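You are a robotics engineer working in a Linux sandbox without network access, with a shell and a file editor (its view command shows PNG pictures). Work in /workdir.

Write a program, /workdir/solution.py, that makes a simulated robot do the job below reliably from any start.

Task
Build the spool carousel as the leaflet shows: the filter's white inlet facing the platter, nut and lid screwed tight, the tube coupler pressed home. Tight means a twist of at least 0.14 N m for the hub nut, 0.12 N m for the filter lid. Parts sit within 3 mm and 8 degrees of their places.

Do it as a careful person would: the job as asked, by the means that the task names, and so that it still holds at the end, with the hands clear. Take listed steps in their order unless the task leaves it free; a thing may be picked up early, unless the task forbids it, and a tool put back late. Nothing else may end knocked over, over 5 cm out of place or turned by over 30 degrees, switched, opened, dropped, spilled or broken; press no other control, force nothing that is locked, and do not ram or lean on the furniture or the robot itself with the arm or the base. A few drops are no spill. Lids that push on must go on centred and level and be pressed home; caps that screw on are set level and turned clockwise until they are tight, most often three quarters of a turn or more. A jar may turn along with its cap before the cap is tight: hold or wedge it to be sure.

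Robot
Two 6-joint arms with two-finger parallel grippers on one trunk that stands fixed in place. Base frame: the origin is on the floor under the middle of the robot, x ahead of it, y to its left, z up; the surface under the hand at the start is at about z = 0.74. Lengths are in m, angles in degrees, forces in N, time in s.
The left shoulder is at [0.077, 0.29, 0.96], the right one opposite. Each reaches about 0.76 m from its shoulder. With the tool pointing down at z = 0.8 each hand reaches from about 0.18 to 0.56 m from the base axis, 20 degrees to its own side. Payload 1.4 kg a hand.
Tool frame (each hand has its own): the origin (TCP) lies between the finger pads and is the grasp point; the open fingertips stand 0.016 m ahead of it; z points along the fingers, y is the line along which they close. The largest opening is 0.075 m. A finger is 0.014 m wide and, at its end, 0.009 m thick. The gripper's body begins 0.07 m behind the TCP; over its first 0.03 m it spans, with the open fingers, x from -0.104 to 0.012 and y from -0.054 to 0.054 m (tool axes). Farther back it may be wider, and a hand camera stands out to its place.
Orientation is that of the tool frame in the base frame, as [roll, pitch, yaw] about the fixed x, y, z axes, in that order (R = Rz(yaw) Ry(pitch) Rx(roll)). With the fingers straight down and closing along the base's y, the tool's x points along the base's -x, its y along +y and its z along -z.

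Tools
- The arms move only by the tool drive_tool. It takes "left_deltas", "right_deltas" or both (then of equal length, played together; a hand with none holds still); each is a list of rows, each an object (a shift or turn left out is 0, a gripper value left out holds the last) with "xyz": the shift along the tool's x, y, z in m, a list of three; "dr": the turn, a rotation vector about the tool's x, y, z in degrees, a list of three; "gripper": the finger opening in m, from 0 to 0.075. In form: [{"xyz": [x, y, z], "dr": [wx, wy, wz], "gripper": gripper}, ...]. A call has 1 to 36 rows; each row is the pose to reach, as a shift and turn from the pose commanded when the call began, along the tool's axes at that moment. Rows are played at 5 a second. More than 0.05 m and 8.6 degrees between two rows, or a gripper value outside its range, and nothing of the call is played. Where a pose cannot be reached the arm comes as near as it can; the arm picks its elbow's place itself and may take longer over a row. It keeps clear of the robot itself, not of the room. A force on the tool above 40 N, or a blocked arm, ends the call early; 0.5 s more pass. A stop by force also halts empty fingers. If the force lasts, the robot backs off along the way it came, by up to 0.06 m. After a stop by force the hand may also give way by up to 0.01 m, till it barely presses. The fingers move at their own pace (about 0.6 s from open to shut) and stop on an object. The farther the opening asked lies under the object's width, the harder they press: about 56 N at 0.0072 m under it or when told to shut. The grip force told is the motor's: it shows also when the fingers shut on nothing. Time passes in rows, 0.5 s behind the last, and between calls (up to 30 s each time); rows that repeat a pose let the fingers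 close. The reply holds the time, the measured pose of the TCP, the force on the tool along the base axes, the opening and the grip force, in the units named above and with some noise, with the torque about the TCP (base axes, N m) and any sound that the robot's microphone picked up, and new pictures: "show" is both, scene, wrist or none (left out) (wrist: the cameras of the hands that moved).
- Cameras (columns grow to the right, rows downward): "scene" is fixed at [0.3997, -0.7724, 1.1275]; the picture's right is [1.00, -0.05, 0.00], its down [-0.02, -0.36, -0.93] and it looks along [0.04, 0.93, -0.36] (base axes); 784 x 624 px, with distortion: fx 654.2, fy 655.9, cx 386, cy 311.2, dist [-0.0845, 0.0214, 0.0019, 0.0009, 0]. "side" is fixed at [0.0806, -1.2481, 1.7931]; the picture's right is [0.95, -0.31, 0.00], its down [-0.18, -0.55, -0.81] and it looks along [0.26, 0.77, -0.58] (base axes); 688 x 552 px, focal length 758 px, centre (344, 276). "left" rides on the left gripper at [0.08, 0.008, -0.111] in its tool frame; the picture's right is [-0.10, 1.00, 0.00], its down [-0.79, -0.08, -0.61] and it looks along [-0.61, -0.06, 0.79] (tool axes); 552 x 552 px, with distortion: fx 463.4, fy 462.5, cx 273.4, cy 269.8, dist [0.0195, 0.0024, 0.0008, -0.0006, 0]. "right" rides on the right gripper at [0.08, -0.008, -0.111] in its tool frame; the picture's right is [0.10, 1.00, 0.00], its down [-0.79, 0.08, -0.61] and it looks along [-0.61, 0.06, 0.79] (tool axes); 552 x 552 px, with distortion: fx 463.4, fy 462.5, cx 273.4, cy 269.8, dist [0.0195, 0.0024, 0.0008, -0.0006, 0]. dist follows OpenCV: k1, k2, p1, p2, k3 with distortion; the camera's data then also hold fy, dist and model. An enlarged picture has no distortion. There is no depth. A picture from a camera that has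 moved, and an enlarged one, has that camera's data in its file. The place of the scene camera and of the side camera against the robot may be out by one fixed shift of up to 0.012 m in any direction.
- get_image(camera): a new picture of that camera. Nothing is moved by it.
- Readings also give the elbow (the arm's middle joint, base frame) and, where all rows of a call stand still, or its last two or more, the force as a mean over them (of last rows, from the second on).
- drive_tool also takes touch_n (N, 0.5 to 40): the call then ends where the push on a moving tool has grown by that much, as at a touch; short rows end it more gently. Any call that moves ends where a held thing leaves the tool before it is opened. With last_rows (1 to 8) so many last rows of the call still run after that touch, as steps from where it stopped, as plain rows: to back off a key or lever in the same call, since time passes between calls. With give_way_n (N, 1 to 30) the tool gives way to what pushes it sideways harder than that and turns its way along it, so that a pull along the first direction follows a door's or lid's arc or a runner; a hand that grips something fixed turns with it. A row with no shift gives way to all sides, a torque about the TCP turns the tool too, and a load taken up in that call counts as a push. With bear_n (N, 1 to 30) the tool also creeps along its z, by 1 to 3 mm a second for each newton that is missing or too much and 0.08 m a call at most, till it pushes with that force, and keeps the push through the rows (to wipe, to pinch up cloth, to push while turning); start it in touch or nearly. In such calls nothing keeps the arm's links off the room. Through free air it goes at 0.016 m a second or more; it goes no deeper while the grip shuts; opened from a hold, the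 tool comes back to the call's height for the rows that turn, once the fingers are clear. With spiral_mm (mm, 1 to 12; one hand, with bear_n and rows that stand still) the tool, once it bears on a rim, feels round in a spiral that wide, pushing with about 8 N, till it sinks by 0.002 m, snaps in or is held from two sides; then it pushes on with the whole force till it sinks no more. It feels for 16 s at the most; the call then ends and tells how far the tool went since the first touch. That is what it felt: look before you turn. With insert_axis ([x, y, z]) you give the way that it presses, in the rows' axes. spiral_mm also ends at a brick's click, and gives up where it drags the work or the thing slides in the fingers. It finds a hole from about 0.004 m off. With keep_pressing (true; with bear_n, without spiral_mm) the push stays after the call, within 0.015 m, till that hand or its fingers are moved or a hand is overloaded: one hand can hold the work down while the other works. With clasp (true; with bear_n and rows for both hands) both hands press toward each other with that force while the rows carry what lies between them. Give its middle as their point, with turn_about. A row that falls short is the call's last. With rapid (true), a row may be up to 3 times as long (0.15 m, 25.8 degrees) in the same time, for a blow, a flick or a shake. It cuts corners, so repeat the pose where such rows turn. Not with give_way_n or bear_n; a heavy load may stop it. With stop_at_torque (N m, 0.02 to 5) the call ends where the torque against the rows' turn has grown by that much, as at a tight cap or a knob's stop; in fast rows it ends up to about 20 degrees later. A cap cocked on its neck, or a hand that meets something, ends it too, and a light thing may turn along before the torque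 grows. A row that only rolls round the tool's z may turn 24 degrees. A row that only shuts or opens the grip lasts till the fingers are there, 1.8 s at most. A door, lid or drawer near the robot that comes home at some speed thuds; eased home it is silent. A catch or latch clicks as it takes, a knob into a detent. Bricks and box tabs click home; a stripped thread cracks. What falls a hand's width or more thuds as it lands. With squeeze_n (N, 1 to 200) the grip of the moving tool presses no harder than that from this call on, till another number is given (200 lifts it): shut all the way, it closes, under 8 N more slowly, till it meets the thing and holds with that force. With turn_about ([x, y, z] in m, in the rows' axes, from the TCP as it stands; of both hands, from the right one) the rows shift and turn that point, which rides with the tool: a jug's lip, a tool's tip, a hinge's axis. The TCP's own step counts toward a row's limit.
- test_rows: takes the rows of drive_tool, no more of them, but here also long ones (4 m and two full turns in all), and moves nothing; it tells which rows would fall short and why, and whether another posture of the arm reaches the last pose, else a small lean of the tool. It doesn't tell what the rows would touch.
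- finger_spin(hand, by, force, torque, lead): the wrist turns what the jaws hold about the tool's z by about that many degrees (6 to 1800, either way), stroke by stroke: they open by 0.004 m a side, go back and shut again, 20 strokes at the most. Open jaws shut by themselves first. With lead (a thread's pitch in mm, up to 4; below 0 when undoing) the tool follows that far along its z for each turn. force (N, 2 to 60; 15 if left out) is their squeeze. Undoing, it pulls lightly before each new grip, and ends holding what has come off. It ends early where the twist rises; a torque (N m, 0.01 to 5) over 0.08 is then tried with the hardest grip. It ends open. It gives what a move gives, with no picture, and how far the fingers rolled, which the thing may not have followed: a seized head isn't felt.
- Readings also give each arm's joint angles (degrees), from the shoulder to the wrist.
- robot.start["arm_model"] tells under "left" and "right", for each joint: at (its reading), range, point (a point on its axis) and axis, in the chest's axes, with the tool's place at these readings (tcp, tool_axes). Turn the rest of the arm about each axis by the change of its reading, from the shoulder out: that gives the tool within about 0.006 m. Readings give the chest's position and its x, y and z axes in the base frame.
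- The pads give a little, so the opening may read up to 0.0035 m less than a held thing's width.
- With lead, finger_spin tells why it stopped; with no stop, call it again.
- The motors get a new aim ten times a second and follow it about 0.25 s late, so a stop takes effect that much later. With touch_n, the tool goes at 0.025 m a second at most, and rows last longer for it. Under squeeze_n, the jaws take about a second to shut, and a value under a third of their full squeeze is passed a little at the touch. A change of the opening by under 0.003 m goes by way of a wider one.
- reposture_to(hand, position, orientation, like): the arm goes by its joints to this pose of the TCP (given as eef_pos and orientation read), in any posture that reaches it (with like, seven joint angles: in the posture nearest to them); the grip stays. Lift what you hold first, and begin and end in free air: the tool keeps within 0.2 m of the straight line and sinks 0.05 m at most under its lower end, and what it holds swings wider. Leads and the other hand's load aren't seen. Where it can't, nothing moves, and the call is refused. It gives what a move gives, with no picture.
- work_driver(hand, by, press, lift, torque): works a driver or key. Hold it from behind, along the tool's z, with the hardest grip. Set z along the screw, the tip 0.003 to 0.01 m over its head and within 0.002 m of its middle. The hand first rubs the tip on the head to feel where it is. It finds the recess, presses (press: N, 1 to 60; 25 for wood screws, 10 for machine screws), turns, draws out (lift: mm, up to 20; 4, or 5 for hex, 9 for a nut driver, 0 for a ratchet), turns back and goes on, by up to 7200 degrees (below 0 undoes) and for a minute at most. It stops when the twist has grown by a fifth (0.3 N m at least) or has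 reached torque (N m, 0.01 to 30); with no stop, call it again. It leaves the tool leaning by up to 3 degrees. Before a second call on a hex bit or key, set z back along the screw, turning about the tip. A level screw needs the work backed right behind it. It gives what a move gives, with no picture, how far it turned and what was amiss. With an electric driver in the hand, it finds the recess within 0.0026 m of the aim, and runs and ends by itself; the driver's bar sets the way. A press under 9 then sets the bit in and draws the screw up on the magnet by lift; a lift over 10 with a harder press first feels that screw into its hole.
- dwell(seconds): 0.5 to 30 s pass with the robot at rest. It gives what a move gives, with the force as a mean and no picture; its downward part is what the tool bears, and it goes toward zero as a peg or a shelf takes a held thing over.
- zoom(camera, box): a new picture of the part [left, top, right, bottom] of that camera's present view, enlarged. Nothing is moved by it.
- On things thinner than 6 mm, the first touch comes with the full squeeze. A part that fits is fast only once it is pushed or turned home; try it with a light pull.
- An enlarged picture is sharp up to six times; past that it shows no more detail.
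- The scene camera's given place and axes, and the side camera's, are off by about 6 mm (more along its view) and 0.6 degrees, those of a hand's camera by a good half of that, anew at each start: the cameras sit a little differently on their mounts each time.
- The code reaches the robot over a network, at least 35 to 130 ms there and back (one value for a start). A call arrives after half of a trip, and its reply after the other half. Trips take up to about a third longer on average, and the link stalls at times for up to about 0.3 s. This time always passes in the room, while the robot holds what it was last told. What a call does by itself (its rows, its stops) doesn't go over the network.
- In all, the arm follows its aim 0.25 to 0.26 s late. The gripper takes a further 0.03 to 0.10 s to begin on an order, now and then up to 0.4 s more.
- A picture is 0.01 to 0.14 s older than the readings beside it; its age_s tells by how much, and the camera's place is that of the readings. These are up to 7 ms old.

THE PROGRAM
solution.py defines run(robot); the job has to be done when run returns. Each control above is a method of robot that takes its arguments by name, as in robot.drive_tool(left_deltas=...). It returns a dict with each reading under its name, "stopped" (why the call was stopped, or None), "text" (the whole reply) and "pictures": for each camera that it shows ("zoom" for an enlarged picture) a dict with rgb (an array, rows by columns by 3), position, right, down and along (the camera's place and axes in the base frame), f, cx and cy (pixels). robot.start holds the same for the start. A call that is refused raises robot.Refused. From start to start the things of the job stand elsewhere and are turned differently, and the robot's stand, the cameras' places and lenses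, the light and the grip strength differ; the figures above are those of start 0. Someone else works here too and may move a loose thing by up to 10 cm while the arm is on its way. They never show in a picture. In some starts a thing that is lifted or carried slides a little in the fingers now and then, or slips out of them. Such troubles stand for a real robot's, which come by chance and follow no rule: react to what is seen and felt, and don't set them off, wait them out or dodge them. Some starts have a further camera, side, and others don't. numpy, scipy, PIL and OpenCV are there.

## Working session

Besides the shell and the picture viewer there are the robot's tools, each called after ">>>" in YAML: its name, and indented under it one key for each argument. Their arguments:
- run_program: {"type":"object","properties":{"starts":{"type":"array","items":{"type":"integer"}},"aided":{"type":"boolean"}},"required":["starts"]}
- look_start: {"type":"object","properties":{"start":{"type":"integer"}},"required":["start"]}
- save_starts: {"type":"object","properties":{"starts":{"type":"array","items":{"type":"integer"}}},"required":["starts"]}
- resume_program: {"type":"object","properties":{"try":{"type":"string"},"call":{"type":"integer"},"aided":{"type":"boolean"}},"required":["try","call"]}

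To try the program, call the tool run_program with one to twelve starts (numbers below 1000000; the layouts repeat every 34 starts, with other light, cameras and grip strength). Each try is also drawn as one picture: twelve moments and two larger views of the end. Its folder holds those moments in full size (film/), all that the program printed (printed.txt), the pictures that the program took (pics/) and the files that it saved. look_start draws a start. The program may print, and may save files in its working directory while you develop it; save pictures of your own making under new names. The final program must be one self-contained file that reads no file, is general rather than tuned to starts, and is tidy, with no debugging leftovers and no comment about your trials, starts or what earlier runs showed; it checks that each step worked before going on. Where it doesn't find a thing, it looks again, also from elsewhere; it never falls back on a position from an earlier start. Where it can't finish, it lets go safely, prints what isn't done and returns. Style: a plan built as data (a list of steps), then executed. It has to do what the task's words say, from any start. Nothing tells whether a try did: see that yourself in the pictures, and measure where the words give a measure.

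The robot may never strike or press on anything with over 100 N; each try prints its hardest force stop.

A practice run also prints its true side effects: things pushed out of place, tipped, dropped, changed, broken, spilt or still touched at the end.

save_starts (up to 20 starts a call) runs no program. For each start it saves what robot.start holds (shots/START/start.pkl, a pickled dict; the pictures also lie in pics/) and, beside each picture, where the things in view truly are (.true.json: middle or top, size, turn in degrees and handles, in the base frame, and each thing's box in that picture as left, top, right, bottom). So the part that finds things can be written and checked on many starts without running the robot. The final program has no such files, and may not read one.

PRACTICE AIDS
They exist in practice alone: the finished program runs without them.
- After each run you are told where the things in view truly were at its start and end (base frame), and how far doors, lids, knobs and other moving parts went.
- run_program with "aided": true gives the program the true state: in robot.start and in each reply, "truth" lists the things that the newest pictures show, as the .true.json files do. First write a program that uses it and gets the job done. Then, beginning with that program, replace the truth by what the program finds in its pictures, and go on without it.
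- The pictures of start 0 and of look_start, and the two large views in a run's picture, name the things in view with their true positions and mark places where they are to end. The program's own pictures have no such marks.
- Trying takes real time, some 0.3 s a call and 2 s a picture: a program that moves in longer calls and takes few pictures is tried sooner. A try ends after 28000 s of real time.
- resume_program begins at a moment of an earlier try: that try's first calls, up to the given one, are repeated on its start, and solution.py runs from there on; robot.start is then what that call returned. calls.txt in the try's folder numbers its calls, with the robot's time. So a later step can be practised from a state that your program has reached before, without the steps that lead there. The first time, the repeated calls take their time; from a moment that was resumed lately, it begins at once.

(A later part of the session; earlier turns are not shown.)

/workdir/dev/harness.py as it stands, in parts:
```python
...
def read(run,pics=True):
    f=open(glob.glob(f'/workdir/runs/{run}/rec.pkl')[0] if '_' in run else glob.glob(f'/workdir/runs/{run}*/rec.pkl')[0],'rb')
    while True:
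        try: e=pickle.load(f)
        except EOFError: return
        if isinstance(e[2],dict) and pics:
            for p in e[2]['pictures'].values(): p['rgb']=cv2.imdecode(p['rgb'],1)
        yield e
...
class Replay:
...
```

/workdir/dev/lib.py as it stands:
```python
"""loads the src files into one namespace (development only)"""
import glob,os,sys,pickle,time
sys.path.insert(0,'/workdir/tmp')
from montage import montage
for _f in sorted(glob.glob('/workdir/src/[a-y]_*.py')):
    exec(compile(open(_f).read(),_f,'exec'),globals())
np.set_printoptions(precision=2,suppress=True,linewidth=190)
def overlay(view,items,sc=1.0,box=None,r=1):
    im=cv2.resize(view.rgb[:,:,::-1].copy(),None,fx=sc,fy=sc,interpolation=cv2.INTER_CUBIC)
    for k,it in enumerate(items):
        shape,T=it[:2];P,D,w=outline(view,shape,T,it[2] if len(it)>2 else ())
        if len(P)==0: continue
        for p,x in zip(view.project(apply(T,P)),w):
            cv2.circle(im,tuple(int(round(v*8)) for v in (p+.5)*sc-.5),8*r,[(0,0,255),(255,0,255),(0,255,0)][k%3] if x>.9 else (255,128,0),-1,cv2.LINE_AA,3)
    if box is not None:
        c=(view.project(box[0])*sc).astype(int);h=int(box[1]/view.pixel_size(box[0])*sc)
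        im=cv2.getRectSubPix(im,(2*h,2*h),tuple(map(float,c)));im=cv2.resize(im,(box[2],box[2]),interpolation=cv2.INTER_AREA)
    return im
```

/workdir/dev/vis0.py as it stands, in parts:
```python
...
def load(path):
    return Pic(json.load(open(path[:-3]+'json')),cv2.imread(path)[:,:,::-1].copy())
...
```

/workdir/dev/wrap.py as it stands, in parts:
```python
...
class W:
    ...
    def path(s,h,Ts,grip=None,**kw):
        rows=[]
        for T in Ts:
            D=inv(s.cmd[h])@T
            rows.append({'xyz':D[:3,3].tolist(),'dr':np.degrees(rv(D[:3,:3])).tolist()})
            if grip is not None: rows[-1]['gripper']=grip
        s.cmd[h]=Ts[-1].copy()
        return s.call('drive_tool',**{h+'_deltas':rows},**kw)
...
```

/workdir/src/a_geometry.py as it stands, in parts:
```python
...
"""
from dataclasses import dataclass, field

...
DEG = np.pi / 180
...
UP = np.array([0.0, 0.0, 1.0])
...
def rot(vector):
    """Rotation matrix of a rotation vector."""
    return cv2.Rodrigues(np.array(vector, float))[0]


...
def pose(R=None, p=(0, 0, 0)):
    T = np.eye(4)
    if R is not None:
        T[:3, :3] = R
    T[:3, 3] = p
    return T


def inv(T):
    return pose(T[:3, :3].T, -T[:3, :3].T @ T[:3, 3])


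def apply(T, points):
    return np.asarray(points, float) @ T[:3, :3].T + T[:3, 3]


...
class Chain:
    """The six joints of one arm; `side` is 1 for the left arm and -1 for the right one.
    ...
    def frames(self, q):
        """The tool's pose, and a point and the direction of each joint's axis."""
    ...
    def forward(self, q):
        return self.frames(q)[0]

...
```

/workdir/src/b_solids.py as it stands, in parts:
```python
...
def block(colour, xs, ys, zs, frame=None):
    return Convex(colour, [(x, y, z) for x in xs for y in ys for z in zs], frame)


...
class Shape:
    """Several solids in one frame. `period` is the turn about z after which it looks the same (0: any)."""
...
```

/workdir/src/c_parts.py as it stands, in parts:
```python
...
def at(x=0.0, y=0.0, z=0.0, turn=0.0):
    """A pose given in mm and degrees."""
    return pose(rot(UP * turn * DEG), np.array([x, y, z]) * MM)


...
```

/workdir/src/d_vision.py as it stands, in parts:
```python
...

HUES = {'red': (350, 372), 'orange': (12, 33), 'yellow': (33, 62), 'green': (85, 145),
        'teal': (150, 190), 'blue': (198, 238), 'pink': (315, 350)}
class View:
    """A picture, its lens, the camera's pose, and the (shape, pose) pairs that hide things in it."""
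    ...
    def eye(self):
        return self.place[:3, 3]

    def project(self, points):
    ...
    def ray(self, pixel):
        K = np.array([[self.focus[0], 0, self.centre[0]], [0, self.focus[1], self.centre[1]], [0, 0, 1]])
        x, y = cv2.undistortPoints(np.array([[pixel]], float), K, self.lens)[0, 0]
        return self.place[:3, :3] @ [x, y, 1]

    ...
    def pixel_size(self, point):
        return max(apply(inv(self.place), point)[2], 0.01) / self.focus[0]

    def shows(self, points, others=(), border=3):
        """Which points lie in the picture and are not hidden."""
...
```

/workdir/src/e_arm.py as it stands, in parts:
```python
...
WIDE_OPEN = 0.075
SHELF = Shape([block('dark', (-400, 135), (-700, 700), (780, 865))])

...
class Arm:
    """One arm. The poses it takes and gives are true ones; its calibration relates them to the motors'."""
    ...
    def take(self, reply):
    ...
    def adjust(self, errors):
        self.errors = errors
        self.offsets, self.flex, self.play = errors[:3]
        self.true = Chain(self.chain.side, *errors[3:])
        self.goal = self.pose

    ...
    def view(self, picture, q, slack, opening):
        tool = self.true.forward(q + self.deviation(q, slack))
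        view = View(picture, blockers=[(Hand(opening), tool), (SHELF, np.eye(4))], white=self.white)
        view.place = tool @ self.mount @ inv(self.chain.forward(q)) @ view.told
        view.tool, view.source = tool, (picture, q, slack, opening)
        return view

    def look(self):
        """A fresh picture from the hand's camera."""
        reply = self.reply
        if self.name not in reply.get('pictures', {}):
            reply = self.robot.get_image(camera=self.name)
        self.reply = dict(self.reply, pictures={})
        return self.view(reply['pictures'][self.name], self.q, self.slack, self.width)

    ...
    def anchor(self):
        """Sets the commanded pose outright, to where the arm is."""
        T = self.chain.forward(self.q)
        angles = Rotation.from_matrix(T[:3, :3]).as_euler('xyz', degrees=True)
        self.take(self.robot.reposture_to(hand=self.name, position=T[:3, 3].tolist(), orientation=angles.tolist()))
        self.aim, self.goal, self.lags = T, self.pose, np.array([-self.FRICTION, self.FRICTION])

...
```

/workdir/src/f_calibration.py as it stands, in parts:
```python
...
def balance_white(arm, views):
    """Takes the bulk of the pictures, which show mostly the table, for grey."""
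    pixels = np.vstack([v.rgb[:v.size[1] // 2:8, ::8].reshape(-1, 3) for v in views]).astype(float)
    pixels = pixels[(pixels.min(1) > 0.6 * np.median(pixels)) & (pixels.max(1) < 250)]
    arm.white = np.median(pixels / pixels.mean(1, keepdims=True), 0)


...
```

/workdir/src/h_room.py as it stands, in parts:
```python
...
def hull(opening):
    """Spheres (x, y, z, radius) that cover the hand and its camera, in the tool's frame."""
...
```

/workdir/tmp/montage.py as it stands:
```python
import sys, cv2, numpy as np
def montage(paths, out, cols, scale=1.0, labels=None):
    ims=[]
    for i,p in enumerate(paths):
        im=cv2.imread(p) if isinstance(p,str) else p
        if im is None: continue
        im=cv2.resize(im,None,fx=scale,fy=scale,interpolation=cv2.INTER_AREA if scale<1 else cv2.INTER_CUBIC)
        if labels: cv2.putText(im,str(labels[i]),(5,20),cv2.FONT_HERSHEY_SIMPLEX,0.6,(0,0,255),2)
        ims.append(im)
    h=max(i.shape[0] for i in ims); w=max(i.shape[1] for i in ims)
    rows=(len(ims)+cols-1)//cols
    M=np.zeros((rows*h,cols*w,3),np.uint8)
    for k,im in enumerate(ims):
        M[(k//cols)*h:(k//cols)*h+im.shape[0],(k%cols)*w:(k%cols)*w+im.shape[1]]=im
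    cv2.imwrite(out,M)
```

View /workdir/tmp/a.png

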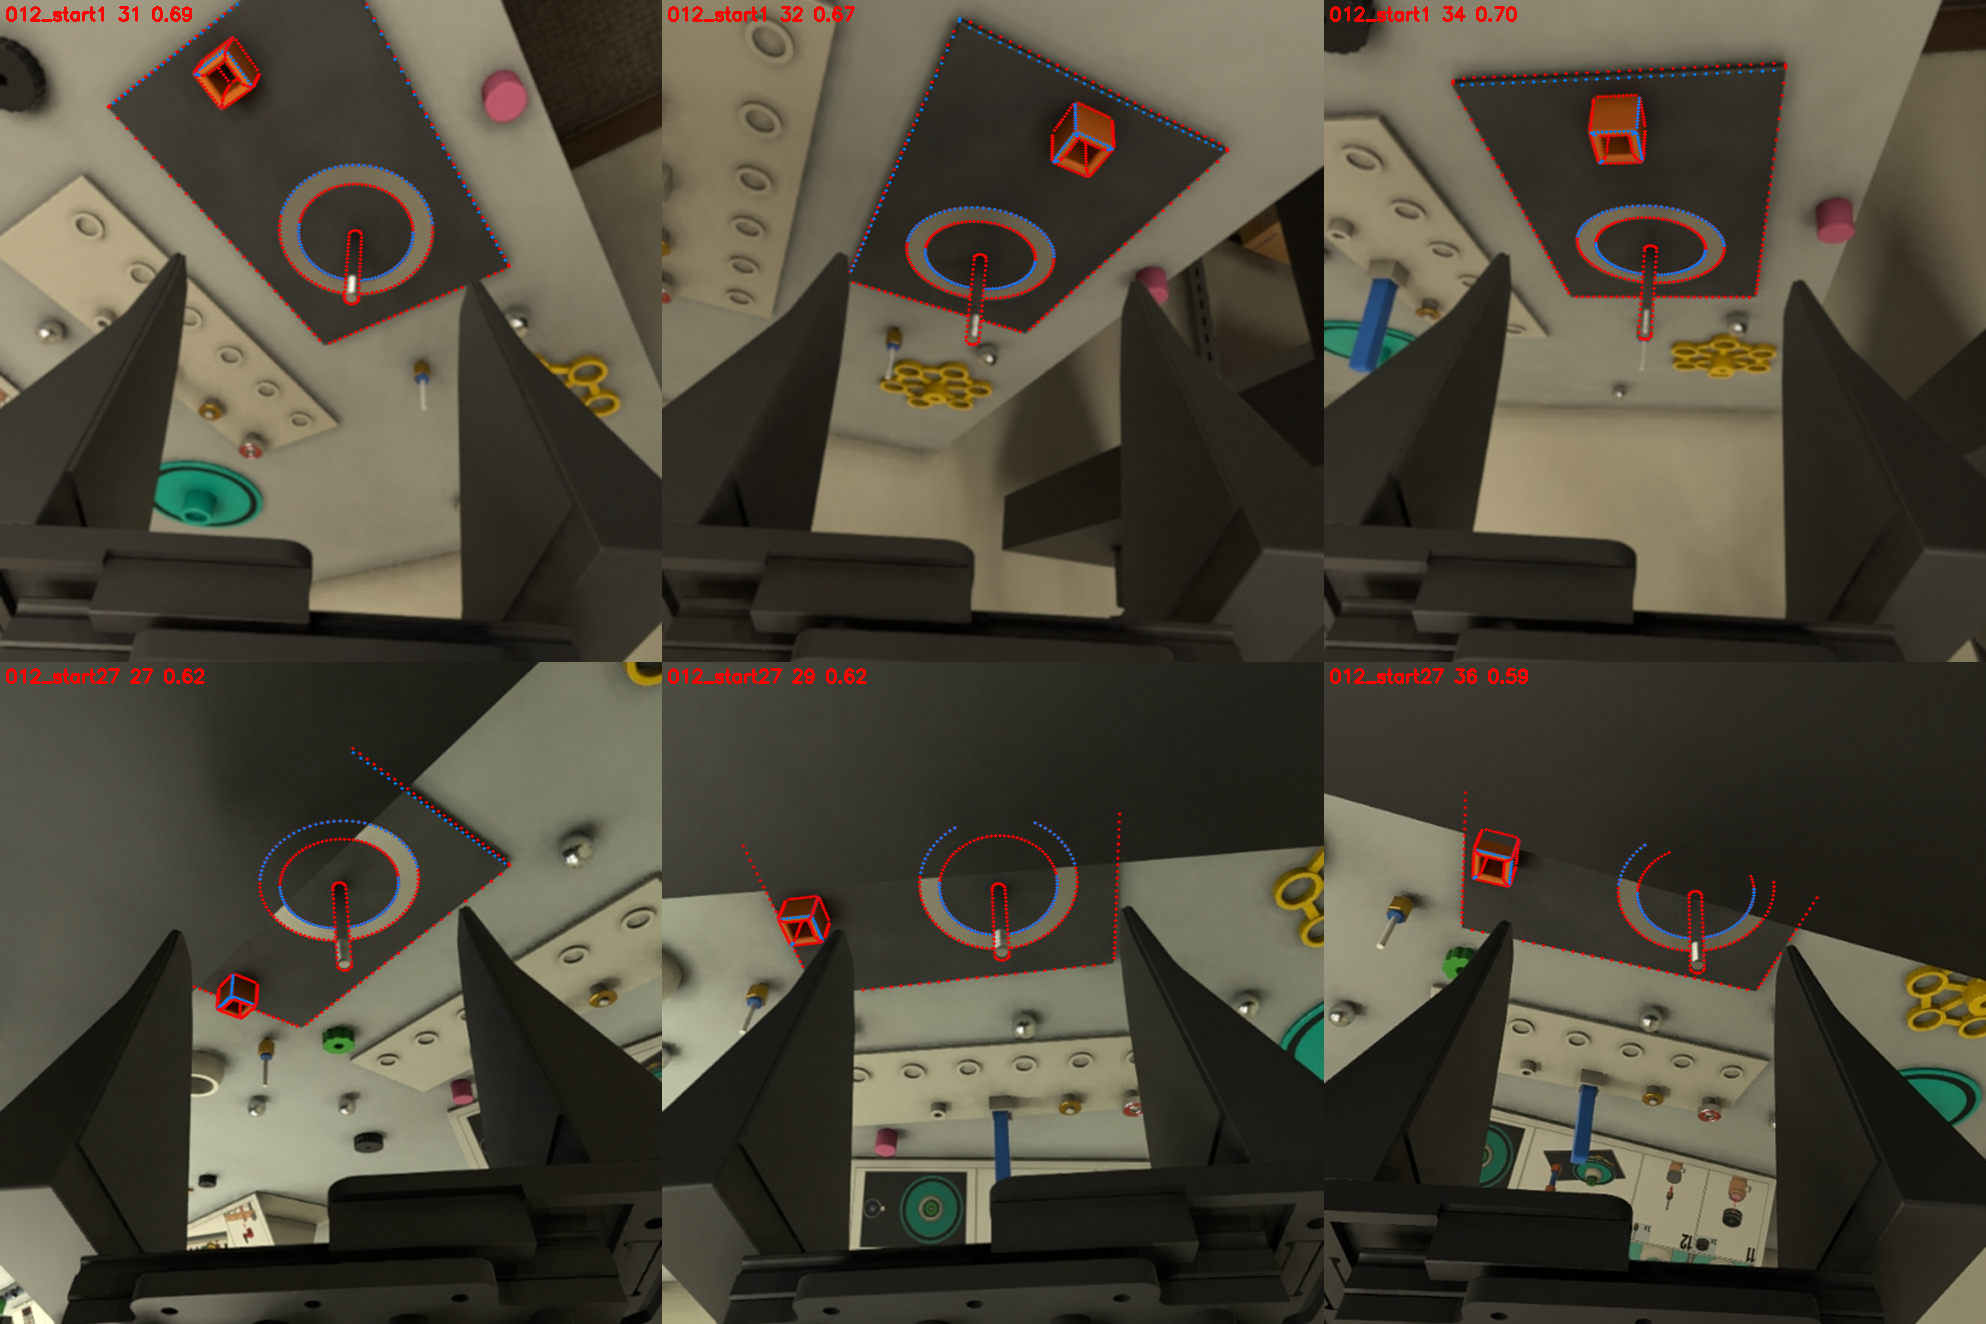

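```bash
cd /workdir/dev && cat >> lib.py <<'E'
from harness import *
def load_run(run):
    """calibrated arms and all wrist views of a run"""
    out=pickle.load(open(f'/workdir/runs/{run}/out.pkl','rb'));R=Replay(run)
    A={h:Arm(R,h,s) for h,s in(('left',1),('right',-1))}
    for h,a in A.items(): a.mount=out[h]['mount'];a.white=out[h]['white'];a.adjust(out[h]['errors'])
    V={}
    for i,(nm,kw,r) in enumerate(read(run)):
        if nm in('drive_tool','reposture_to') and isinstance(r,dict):
            h=kw.get('hand') or ('left' if 'left_deltas' in kw else 'right');a=A[h];a.take(r)
            if h in r['pictures']: V[i]=a.look()
    return out,A,V
E
cat > an4.py <<'E'
from lib import *
out,A,V=load_run('012_start27')
# shelf edge pixels read from the montage (scale 1.2, cell 662)
obs={27:[(540-0,675-662),(402,797-662)],29:[(680-662,898-662),(1300-662,848-662)],36:[(1340-1324,798-662),(1975-1324,972-662)]}
def res(x):
    r=[]
    for i,ps in obs.items():
        v=V[i]
        for p in ps:
            d=v.ray(np.array(p)/1.2);t=(x[1]-v.eye[2])/d[2];r.append(v.eye[0]+t*d[0]-x[0])
    return r
s=least_squares(res,[.14,.88]);print(s.x,np.array(s.fun)*1e3,[V[i].eye for i in obs])
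import re
c=Chain(1);rows=[]
for qs,r in out['probe']:
    k=None if 'every' in r else int(re.search(r'row (\d+)',r).group(1))-1
    rows.append((qs,k,r))
pickle.dump(rows,open('probe.pkl','wb'))
H=hull(.075)
for qs,k,r in rows:
    if k is not None and 'body' in r:
        T=c.forward(qs[k]);cam=apply(T,[.09,0,-.131])
        print(k,(qs[k]/DEG).round(0),'tcp',T[:3,3]*1e3,'cam',cam*1e3,'%.0f'%(np.hypot(*(cam-c.shoulder)[:2])*1e3),re.search(r'short by (.*?) deg',r).group(1))
E
python3 an4.py
```

```text
[0.18 0.83] [ 1.8  -0.53 -1.24 -0.29  0.57 -0.3 ] [array([0.08, 0.17, 1.  ]), array([0.05, 0.01, 1.03]), array([ 0.04, -0.08,  1.02])]
28 [ -6. -31. 150.  60.  88. -92.] tcp [185.49 350.67 877.28] cam [ 177.48  445.85 1004.31] 187 0.009 m and 1.0
25 [ 70. -36. 140.  71. 102.  81.] tcp [ 97.58 174.84 927.35] cam [ -17.52  157.46 1035.57] 162 0.004 m and 0.0
24 [ 47.   7. 138.  35.  87.  39.] tcp [173.52 124.39 816.51] cam [ 90.   141.43 950.66] 161 0.014 m and 1.0
29 [-43.  31. 129.  39.  82.  21.] tcp [215.81 394.13 764.54] cam [200.11 359.56 918.87] 152 0.003 m and 0.0
26 [ 20.   2. 154.  28.  86.  32.] tcp [174.52 223.34 789.4 ] cam [ 96.93 209.14 927.38] 98 0.012 m and 1.0
26 [ 59.   7. 139.  28. 108.  75.] tcp [202.14  86.18 809.26] cam [ 79.28  51.22 903.83] 250 0.011 m and 1.0
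29 [-42.   5. 157.  11.  68. -71.] tcp [220.25 413.48 765.9 ] cam [103.71 480.78 850.46] 186 0.007 m and 1.0
27 [  7.  16. 147.  29.  78.  39.] tcp [188.81 222.71 777.07] cam [146.81 198.73 928.47] 133 0.012 m and 1.0
29 [-14. -25. 153.  44. 113.  70.] tcp [208.88 366.88 853.91] cam [198.24 230.67 935.11] 155 0.005 m and 1.0
21 [ 58.   7. 127.  42.  68. -93.] tcp [198.63  43.24 851.38] cam [309.23 115.28 939.91] 310 0.011 m and 1.0
28 [-53. -34. 139.  74.  63. -88.] tcp [166.54 381.51 931.67] cam [  52.12  461.23 1007.93] 161 0.005 m and 1.0
26 [-24. -12. 164.   3.  91.   4.] tcp [237.9  379.54 792.65] cam [116.89 315.49 873.36] 59 0.01 m and 0.0
27 [-20.  -4. 158.  -1.  93.   6.] tcp [277.4  383.79 795.55] cam [152.24 320.87 870.63] 95 0.01 m and 0.0
27 [ 71. -11. 140.  48.  91.  21.] tcp [102.85 131.38 869.77] cam [ 41.11 207.3  995.01] 95 0.009 m and 1.0
5 [ 82. -15.  99.  79.  88. 105.] tcp [  50.88   27.09 1072.88] cam [ -32.03   30.01 1208.45] 285 0.014 m and 1.0
26 [ 36. -34. 138.  63.  88. -10.] tcp [172.85 217.81 935.19] cam [  92.08  304.26 1041.32] 32 0.006 m and 0.0
29 [ 80.   3. 133.  45. 104. -84.] tcp [185.16  82.45 862.68] cam [ 237.49   98.17 1011.93] 269 0.011 m and 1.0
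24 [ -4. -39. 138.  67.  91.   7.] tcp [184.12 306.49 944.18] cam [  65.21  285.63 1047.55] 15 0.01 m and 0.0
19 [ 45. -53. 137.  67.  83. -12.] tcp [141.36 205.61 973.86] cam [  65.33  326.98 1042.79] 27 0.006 m and 1.0
22 [-41. -11. 149.  43.  78.  61.] tcp [221.55 344.5  848.22] cam [224.03 280.57 993.71] 165 0.016 m and 1.0
27 [ 38.  -8. 151.  33. 105.  77.] tcp [210.68 185.37 818.22] cam [115.23 109.65 920.28] 198 0.014 m and 1.0
24 [ 68.   0. 129.  46.  91.  44.] tcp [123.02  70.29 872.04] cam [ 34.92 116.83 995.87] 185 0.007 m and 0.0
27 [ 35. -39. 133.  84.  62. -89.] tcp [126.38 205.31 966.61] cam [ 204.8   322.56 1039.86] 147 0.006 m and 1.0
27 [  5.  -1. 157.  23.  89. -46.] tcp [210.15 316.67 784.69] cam [149.22 388.35 912.79] 126 0.014 m and 1.0
25 [  9. -33. 139.  52.  90.   2.] tcp [235.01 273.01 930.49] cam [ 104.1   288.12 1019.33] 46 0.006 m and 0.0
29 [ 22.  -7. 152.  34.  70. -83.] tcp [223.03 216.42 813.09] cam [258.42 341.19 904.97] 203 0.011 m and 1.0
9 [ 87. -10. 106.  72.  92.  96.] tcp [  37.95   16.99 1021.65] cam [ -57.9    31.71 1147.58] 293 0.006 m and 1.0
20 [ 68.  -8. 140.  28. 100.  37.] tcp [156.38  65.49 861.69] cam [ 45.91 138.52 949.58] 162 0.012 m and 1.0
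28 [ 93.   3. 133.  62.  98. -22.] tcp [ 91.9  162.32 876.48] cam [ 109.99  200.4  1029.73] 111 0.007 m and 1.0
29 [ 47. -26. 149.  47. 101.  48.] tcp [165.14 186.86 870.06] cam [ 44.88 183.8  973.93] 117 0.007 m and 0.0
26 [ 34. -32. 136.  84. 108. -60.] tcp [176.84 328.35 967.54] cam [ 176.48  368.33 1121.37] 135 0.011 m and 2.0
28 [  17.  -26.  149.   60.   66. -100.] tcp [181.71 232.48 870.  ] cam [239.72 355.93 951.58] 188 0.012 m and 1.0
28 [ 73. -50. 148.  64. 118.  58.] tcp [137.3  200.18 917.85] cam [ -5.9  229.37 980.32] 97 0.003 m and 0.0
27 [ 32. -12. 149.  37.  75. -73.] tcp [216.87 198.54 834.38] cam [246.99 318.21 934.55] 188 0.007 m and 0.0
23 [-23. -17. 145.  39.  89.  -4.] tcp [229.78 369.92 865.16] cam [118.48 333.37 972.57] 67 0.014 m and 0.0
26 [-18.  10. 146.  38.  77.  36.] tcp [201.27 280.3  804.79] cam [174.11 248.13 958.05] 125 0.017 m and 2.0
26 [ 40.   7. 138.  41.  94. -30.] tcp [221.93 211.86 822.14] cam [195.53 279.46 963.54] 137 0.003 m and 0.0
26 [-31. -21. 146.  53.  77. -93.] tcp [202.53 390.51 866.95] cam [144.08 492.3  974.11] 210 0.009 m and 1.0
27 [  2.  -0. 157.   1.  88.  -5.] tcp [281.62 290.54 784.3 ] cam [149.7  307.04 871.4 ] 90 0.01 m and 0.0
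22 [ -4. -41. 136.  67.  92.  10.] tcp [189.32 305.98 954.46] cam [  65.41  278.88 1050.22] 22 0.005 m and 0.0
25 [ 38.  -7. 152.  19.  87. -12.] tcp [218.82 178.01 811.52] cam [140.8  271.78 913.4 ] 86 0.01 m and 0.0
28 [ 37.  -1. 155.  11. 108.  51.] tcp [241.59 185.49 788.04] cam [112.14 150.18 873.23] 159 0.011 m and 1.0
27 [ 11. -23. 153.  51. 111.  98.] tcp [203.53 292.61 844.74] cam [193.11 161.26 933.62] 192 0.014 m and 2.0
24 [ 62. -51. 139.  65.  97.  15.] tcp [129.03 190.04 963.09] cam [  29.73  290.89 1035.41] 32 0.01 m and 1.0
20 [ 77.  11. 120.  43.  89. -11.] tcp [126.08  29.35 862.26] cam [122.04 134.02 981.8 ] 177 0.014 m and 1.0
24 [ 46.  -6. 141.  40.  88. -41.] tcp [212.17 175.57 847.79] cam [203.94 275.64 970.99] 146 0.003 m and 0.0
28 [-16. -35. 136.  75.  97.  63.] tcp [178.62 314.54 944.89] cam [ 157.34  209.24 1062.02] 133 0.008 m and 1.0
28 [-24. -22. 151.  50.  93.  81.] tcp [209.43 326.33 854.12] cam [233.16 233.11 980.64] 186 0.011 m and 1.0
27 [-30. -18. 160.  28.  81. -42.] tcp [187.67 378.97 811.93] cam [ 71.61 403.6  917.69] 104 0.013 m and 0.0
25 [ 30.  -1. 142.  46.  96. -32.] tcp [210.93 259.83 839.04] cam [176.12 318.91 982.43] 118 0.007 m and 1.0
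29 [  9. -22. 157.  35. 100.  45.] tcp [204.82 273.01 828.27] cam [109.45 203.35 934.63] 109 0.005 m and 0.0
28 [-13.  -8. 148.  41.  95. -62.] tcp [203.26 387.31 835.  ] cam [151.16 445.8  973.29] 172 0.011 m and 1.0
27 [ 43.  11. 141.  16. 106.  56.] tcp [263.31 125.5  787.34] cam [136.7   96.14 878.82] 218 0.005 m and 0.0
19 [ 68. -40. 142.  49.  97.  16.] tcp [135.09 134.35 940.03] cam [  46.17  245.97 1009.99] 56 0.006 m and 1.0
23 [ 40. -33. 149.  48.  96.  28.] tcp [173.19 201.35 883.09] cam [ 52.99 228.87 983.37] 71 0.013 m and 1.0
27 [ 28. -47. 141.  57.  80. -17.] tcp [190.87 213.51 953.26] cam [  91.99  319.11 1019.08] 37 0.007 m and 1.0
29 [ 34.  -2. 149.  34. 107.  95.] tcp [223.04 198.43 805.51] cam [162.11  90.26 904.74] 233 0.012 m and 1.0
29 [ 78. -17. 144.  33.  75. -35.] tcp [ 86.98  77.96 874.11] cam [147.85 200.35 955.2 ] 133 0.004 m and 0.0
25 [ -25.  -34.  136.   81.   65. -106.] tcp [183.07 322.22 941.2 ] cam [ 153.38  456.38 1021.08] 182 0.006 m and 1.0
23 [  1.  -7. 139.  50.  89.   7.] tcp [214.78 287.57 864.12] cam [130.98 281.34 999.02] 73 0.006 m and 1.0
26 [ 76. -12. 140.  43.  88. -13.] tcp [112.3  112.07 872.52] cam [109.   223.73 985.57] 91 0.005 m and 0.0
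27 [ 69.  -8. 137.  38. 110.  60.] tcp [165.94  81.21 869.47] cam [ 32.59 100.13 953.85] 202 0.007 m and 1.0
```

```bash
cd /workdir/dev && cat > an5.py <<'E'
from lib import *
rows=pickle.load(open('probe.pkl','rb'));c=Chain(1);H=hull(.075)
def feats(q,x0,top,low):
    T,pts,ax=c.frames(q);P=apply(T,H[:,:3]);r=H[:,3]
    u=P[:,0]-x0;w=np.maximum(P[:,2]-top,low-P[:,2]);shelf=(np.hypot(np.maximum(u,0),np.maximum(w,0))+np.minimum(np.maximum(u,w),0)-r).min()
    def seg(a,b):
        t=np.clip((P-a)@(b-a)/((b-a)@(b-a)),0,1);d=np.linalg.norm(P-a-t[:,None]*(b-a),axis=1)-r;return d[H[:,2]>-.15].min()
    return np.array([shelf,seg(c.shoulder-[0,0,.07],c.shoulder),seg(pts[1],pts[2]),(np.hypot(P[:,0],P[:,1])-r).min()])*1e3
for x0,top,low in((.14,.889,.83),(.16,.86,.8),(.15,.875,.8),(.15,.875,.83),(.14,.889,.8)):
    F=[];G=[]
    for qs,k,r in rows:
        if k is not None and 'body' in r: F.append((feats(qs[k],x0,top,low)+feats(qs[k-1],x0,top,low))/2)
        G+=[feats(q,x0,top,low) for q in qs[:k][-3:]]
    F=np.array(F);G=np.array(G);print(x0,top,low,'ok min',G.min(0),np.percentile(G,2,0))
    print(np.sort((F-G.min(0)).min(1)).round(0))
print(F[np.argsort(F[:,0])].round(0).T)
E
python3 an5.py; python3 - <<'E'
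import sys;sys.path.insert(0,'/workdir/dev')
from lib import *
ims=[]
for s in(2,0):
    st=pickle.load(open(f'/workdir/shots/{s}/start.pkl','rb'))
    for cam in('scene','side'):
        v=View(st['pictures'][cam]);ims.append(cv2.resize(overlay(v,[(Shape([block('dark',(-50,140),(-420,420),(840,889))]),np.eye(4))],1),(784,624)))
montage(ims,'/workdir/tmp/a.png',2,1)
E
```

```text
0.14 0.889 0.83 ok min [-53.22  44.64  22.61  17.48] [-27.19  57.01  33.99  31.11]
[-3. -3. -2.  2.  2.  3.  3.  4.  4.  4.  5.  5.  5.  6.  7. 10. 12. 14. 18. 19. 20. 21. 22. 23. 23. 23. 24. 24. 25. 26. 27. 27. 27. 29. 29. 32. 33. 34. 38. 38. 39. 41. 41. 47. 49. 49. 49.
 52. 56. 56. 56. 56. 58. 59. 60. 62. 64. 64. 66. 67. 74. 78.]
0.16 0.86 0.8 ok min [-32.78  44.64  22.61  17.48] [-1.91 57.01 33.99 31.11]
[-5. -3. -3. -2.  2.  2.  3.  3.  4.  4.  4.  5.  5.  6.  7. 12. 14. 16. 16. 18. 18. 19. 20. 22. 23. 23. 23. 24. 24. 24. 25. 25. 26. 29. 29. 29. 30. 31. 31. 31. 32. 33. 33. 34. 34. 35. 35.
 36. 36. 36. 36. 37. 37. 38. 38. 39. 39. 40. 40. 40. 42. 43.]
0.15 0.875 0.8 ok min [-47.78  44.64  22.61  17.48] [-15.47  57.01  33.99  31.11]
[-5. -3. -3. -2.  2.  2.  3.  3.  4.  4.  4.  5.  5.  6.  7. 12. 14. 18. 18. 19. 20. 22. 23. 23. 23. 24. 24. 24. 25. 25. 27. 29. 29. 29. 29. 30. 33. 33. 34. 38. 38. 41. 47. 48. 49. 49. 49.
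 50. 52. 53. 53. 55. 56. 56. 56. 56. 57. 60. 60. 61. 62. 64.]
0.15 0.875 0.83 ok min [-47.78  44.64  22.61  17.48] [-15.47  57.01  33.99  31.11]
[-3. -3. -2.  2.  2.  2.  3.  3.  4.  4.  4.  5.  5.  6.  7. 12. 14. 18. 18. 19. 20. 22. 23. 23. 23. 24. 24. 24. 25. 27. 29. 29. 29. 29. 29. 30. 33. 33. 34. 38. 38. 41. 47. 48. 49. 49. 49.
 50. 52. 53. 53. 55. 56. 56. 56. 56. 57. 60. 60. 61. 63. 64.]
0.14 0.889 0.8 ok min [-54.93  44.64  22.61  17.48] [-27.19  57.01  33.99  31.11]
[-3. -3. -3. -2.  2.  2.  3.  3.  4.  4.  4.  5.  5.  6.  7. 11. 12. 14. 18. 18. 19. 20. 22. 23. 23. 23. 24. 24. 24. 25. 27. 28. 29. 29. 29. 32. 33. 34. 38. 38. 40. 41. 43. 47. 49. 49. 51.
 54. 56. 56. 58. 58. 59. 60. 61. 63. 64. 65. 67. 68. 75. 79.]
[[-58. -44. -43. -37. -31. -29. -29. -27. -27. -26. -15. -14. -12. -10.  -8.  -4.  -4.  -3.  -1.   0.   2.   3.   3.   4.   5.   6.   6.   8.   8.  10.  10.  12.  13.  13.  14.  14.  16.
   17.  18.  18.  19.  20.  21.  23.  24.  28.  32.  36.  40.  41.  54.  54.  55.  61.  61.  62.  65.  66.  72.  95. 113. 154.]
 [144. 135.  42. 153.  75.  70. 108. 102. 162. 193. 138. 178. 188.  72.  76. 101.  73.  64. 101.  79.  63. 128. 122.  78. 173. 219.  86.  74. 117. 109. 118.  93. 121.  91.  82. 101.  59.
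  105. 100.  94.  50. 137. 112.  66. 127.  67.  59.  69.  52.  68.  43.  60.  46.  53.  68.  65.  64.  58.  59.  50. 222. 224.]
 [150. 141.  71. 126.  57.  51.  91.  66. 142. 190. 120. 165. 189.  90.  94.  97.  59.  59.  98.  76.  47. 134. 127.  73. 157. 203.  78.  68. 125.  99. 117.  85. 105.  79.  74.  85.  43.
  105.  86.  78.  40. 120.  94.  48. 112.  49.  27.  52.  37.  50.  27.  20.  27.  26.  53.  48.  27.  34.  26.  29. 191. 184.]
 [404. 162. 315.  58.  94.  57.  41.  19.  89. 143. 104.  55.  69. 317. 333. 336. 223. 214. 298. 356. 286. 162. 135. 228.  77. 123. 306. 204. 224. 221. 200. 281. 172. 161. 207. 345. 165.
  348. 278. 243. 199. 140. 215. 128. 386. 343. 207. 285. 123. 238. 217. 267. 330. 158. 181. 213. 261. 284. 169. 280.  24.  20.]]
```

View /workdir/tmp/a.png

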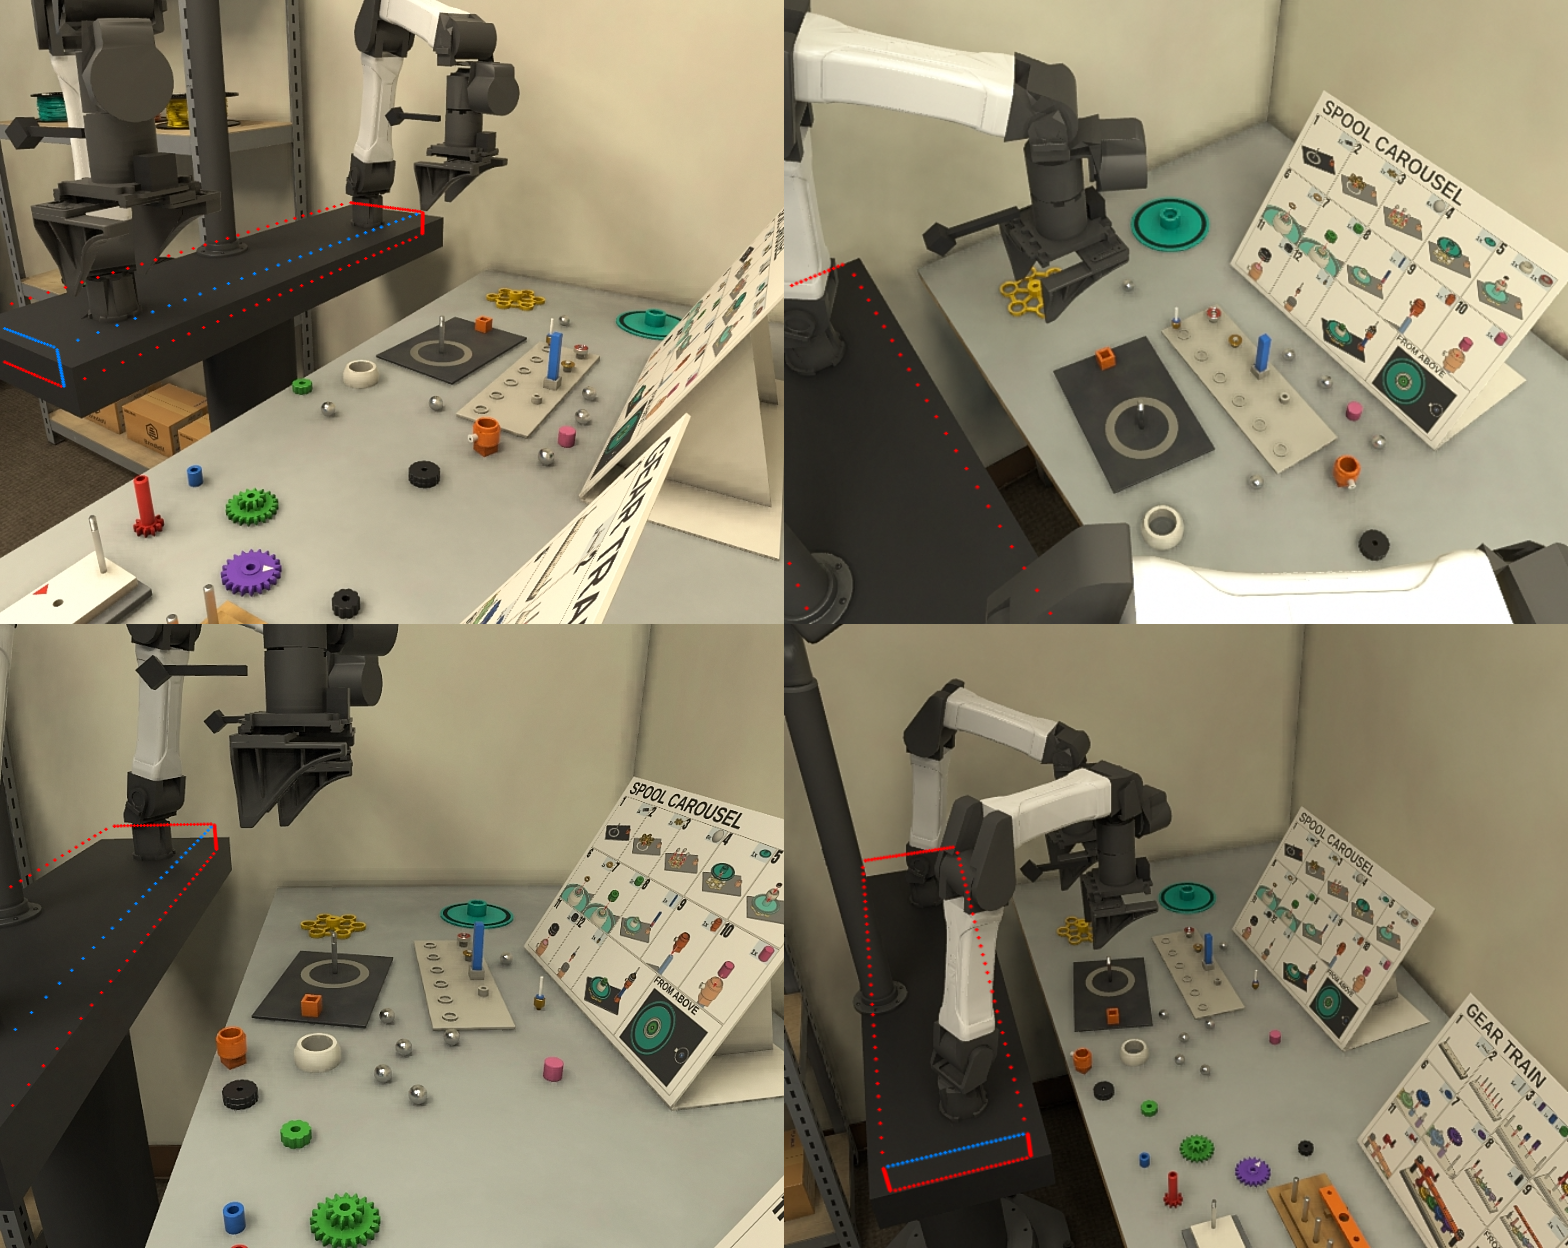

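```bash
cd /workdir && python3 - <<'E'
p='src/e_arm.py';s=open(p).read()
s=s.replace("SHELF = Shape([block('dark', (-400, 135), (-700, 700), (780, 865))])","SHELF = Shape([block('dark', (-100, 161), (-445, 445), (810, 863))])")
s=s.replace('''        self.take(self.robot.reposture_to(hand=self.name, position=T[:3, 3].tolist(), orientation=angles.tolist()))
''','''        with suppress(self.robot.Refused):
            self.take(self.robot.reposture_to(hand=self.name, position=T[:3, 3].tolist(), orientation=angles.tolist()))
''')
open(p,'w').write(s)
p='src/a_geometry.py';s=open(p).read()
s=s.replace("from dataclasses","from contextlib import suppress\nfrom dataclasses")
open(p,'w').write(s)
p='src/f_calibration.py';s=open(p).read()
s=s.replace('''"""Takes the bulk of the pictures, which show mostly the table, for grey."""''','''"""Takes the bulk of the pictures, which show mostly the table, for the grey of level GREY."""''')
s=s.replace("arm.white = np.median(pixels / pixels.mean(1, keepdims=True), 0)","level = pixels.mean(1, keepdims=True)\n    arm.white = np.median(pixels / level, 0) * np.median(level) / GREY")
open(p,'w').write(s)
p='src/d_vision.py';s=open(p).read()
s=s.replace("HUES = {","GREY = 170\nHUES = {")
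open(p,'w').write(s)
p='dev/lib.py';s=open(p).read()
s=s.replace("    return out,A,V\n","""    for h,a in A.items():
        balance_white(a,[v for v in V.values() if v.who==h][:8])
    for i,v in V.items(): V[i]=A[v.who].view(*v.source);V[i].who=v.who
    return out,A,V
import json,re
NAMES={'ball cage':'cage','spool platter':'platter','ball bearing':'bearing','brass washer':'washer','filter post':'post','hub adapter':'adapter','filter housing':'housing','hub nut':'nut','felt wiper':'felt','steel ball':'ball','carousel base':'base'}
def truth(run,base):
    \"\"\"true start poses, carried into the frame in which the base is at `base`\"\"\"
    s=int(re.search(r'start(\\d+)',run).group(1))%34
    th=json.load(open(f'/workdir/shots/{s}/pics/000_scene.true.json'))['things']
    P=[(NAMES.get(t['name'],t['name']),pose(rot(UP*t['yaw']*DEG),[*t['centre'][:2],t['foot_top_z'][0]]),t) for t in th]
    G=base@inv(P[0][1]@at(-34))
    return [(n,G@T,t) for n,T,t in P[1:]]
""").replace("V[i]=a.look()","V[i]=a.look();V[i].who=h")
open(p,'w').write(s)
E
cd dev && cat > an6.py <<'E'
from lib import *
ims=[]
for run in('012_start1','012_start27'):
    out,A,V=load_run(run);print({h:a.white for h,a in A.items()})
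    for n,T,t in truth(run,out['base']):
        if n=='ball':
            k=0
            for i,v in V.items():
                p=apply(T,[[0,0,.0095]])
                if i<22 and v.shows(p,border=15)[0] and v.pixel_size(p[0])<1.2e-3 and k<4:
                    k+=1;h=int(.022/v.pixel_size(p[0]));ims.append(cv2.resize(cv2.getRectSubPix(np.clip(v.balanced[:,:,::-1],0,255).astype(np.uint8),(2*h,2*h),tuple(v.project(p[0]))),(190,190),interpolation=cv2.INTER_CUBIC))
montage(ims,'../tmp/a.png',9,1)
E
python3 an6.py
```

```text
{'left': array([0.9 , 0.85, 0.7 ]), 'right': array([0.97, 0.93, 0.79])}
{'left': array([0.78, 0.78, 0.64]), 'right': array([0.81, 0.8 , 0.67])}
```

View /workdir/tmp/a.png

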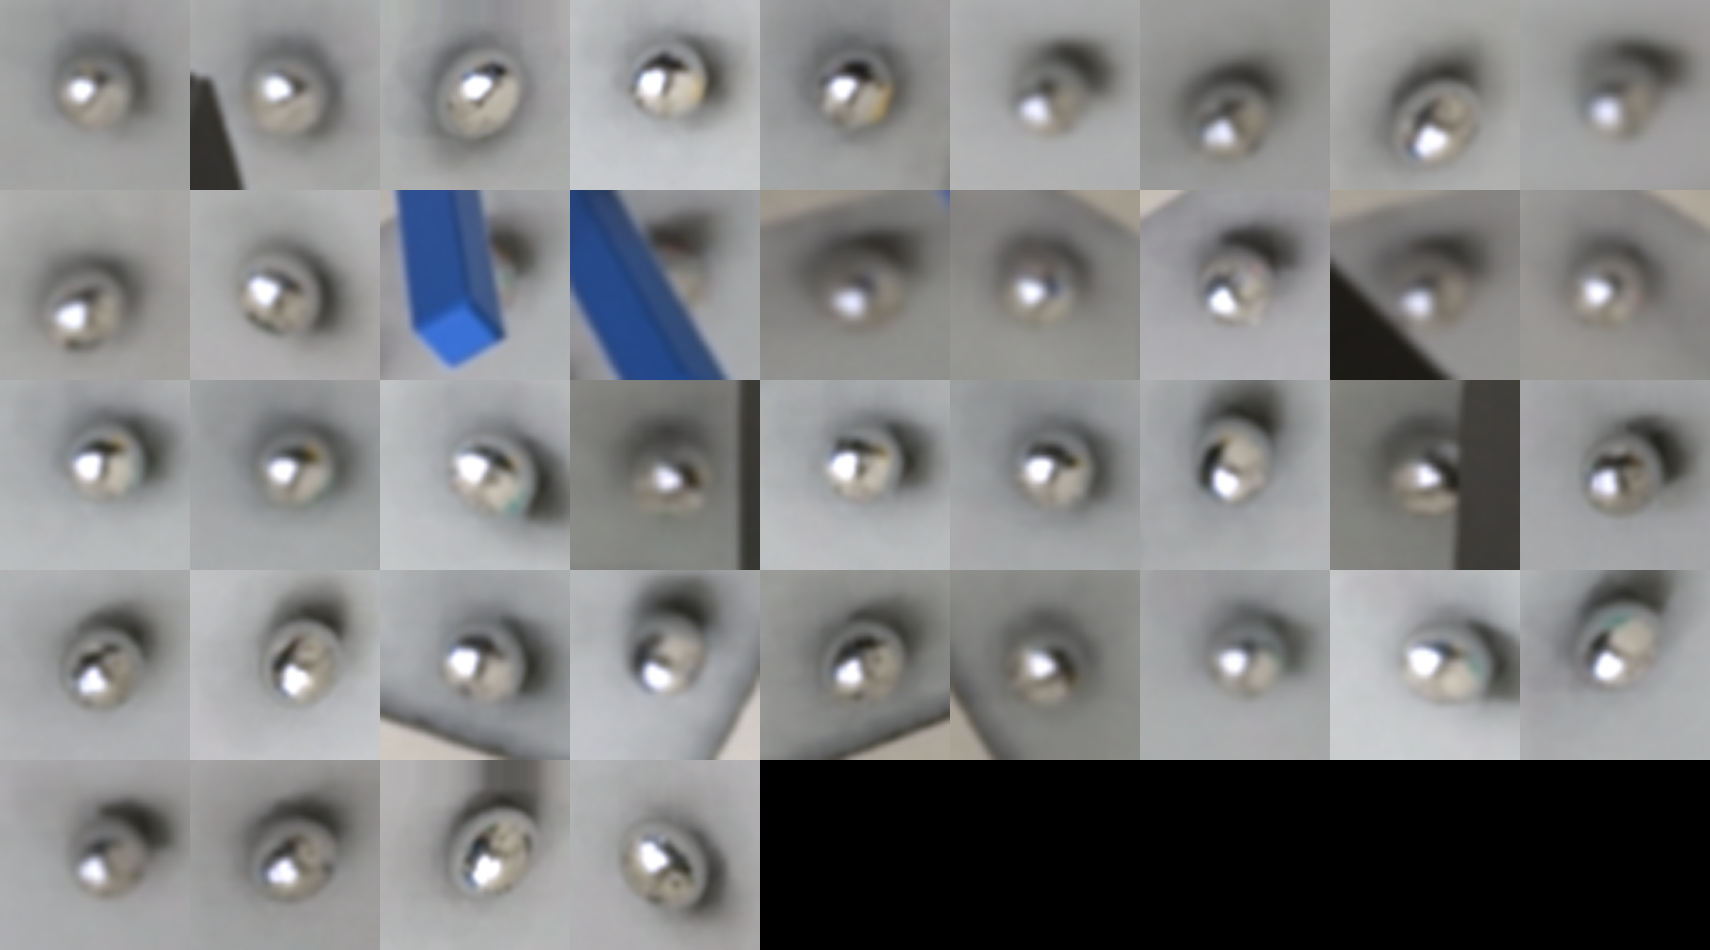

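```bash
cd /workdir/dev && python3 - <<'E'
from lib import *
L=pickle.load(open('../runs/006_start10/log.pkl','rb'))
I=[62,70,74,82,86,98,110,122,126,130,173,185,189,209,221]
ims=[cv2.resize(np.asarray(list(L[i][2]['pictures'].values())[0]['rgb'])[:,:,::-1],(400,400),interpolation=cv2.INTER_AREA) for i in I]
montage(ims,'../tmp/a.png',5,1,[str(i) for i in I]);print(list(L[122][2]['pictures'].values())[0]['rgb'].shape,L[122][1])
E
```

```text
(552, 552, 3) {'camera': 'left', 'box': [227, 129, 378, 280], 'tag': 'ball'}
```

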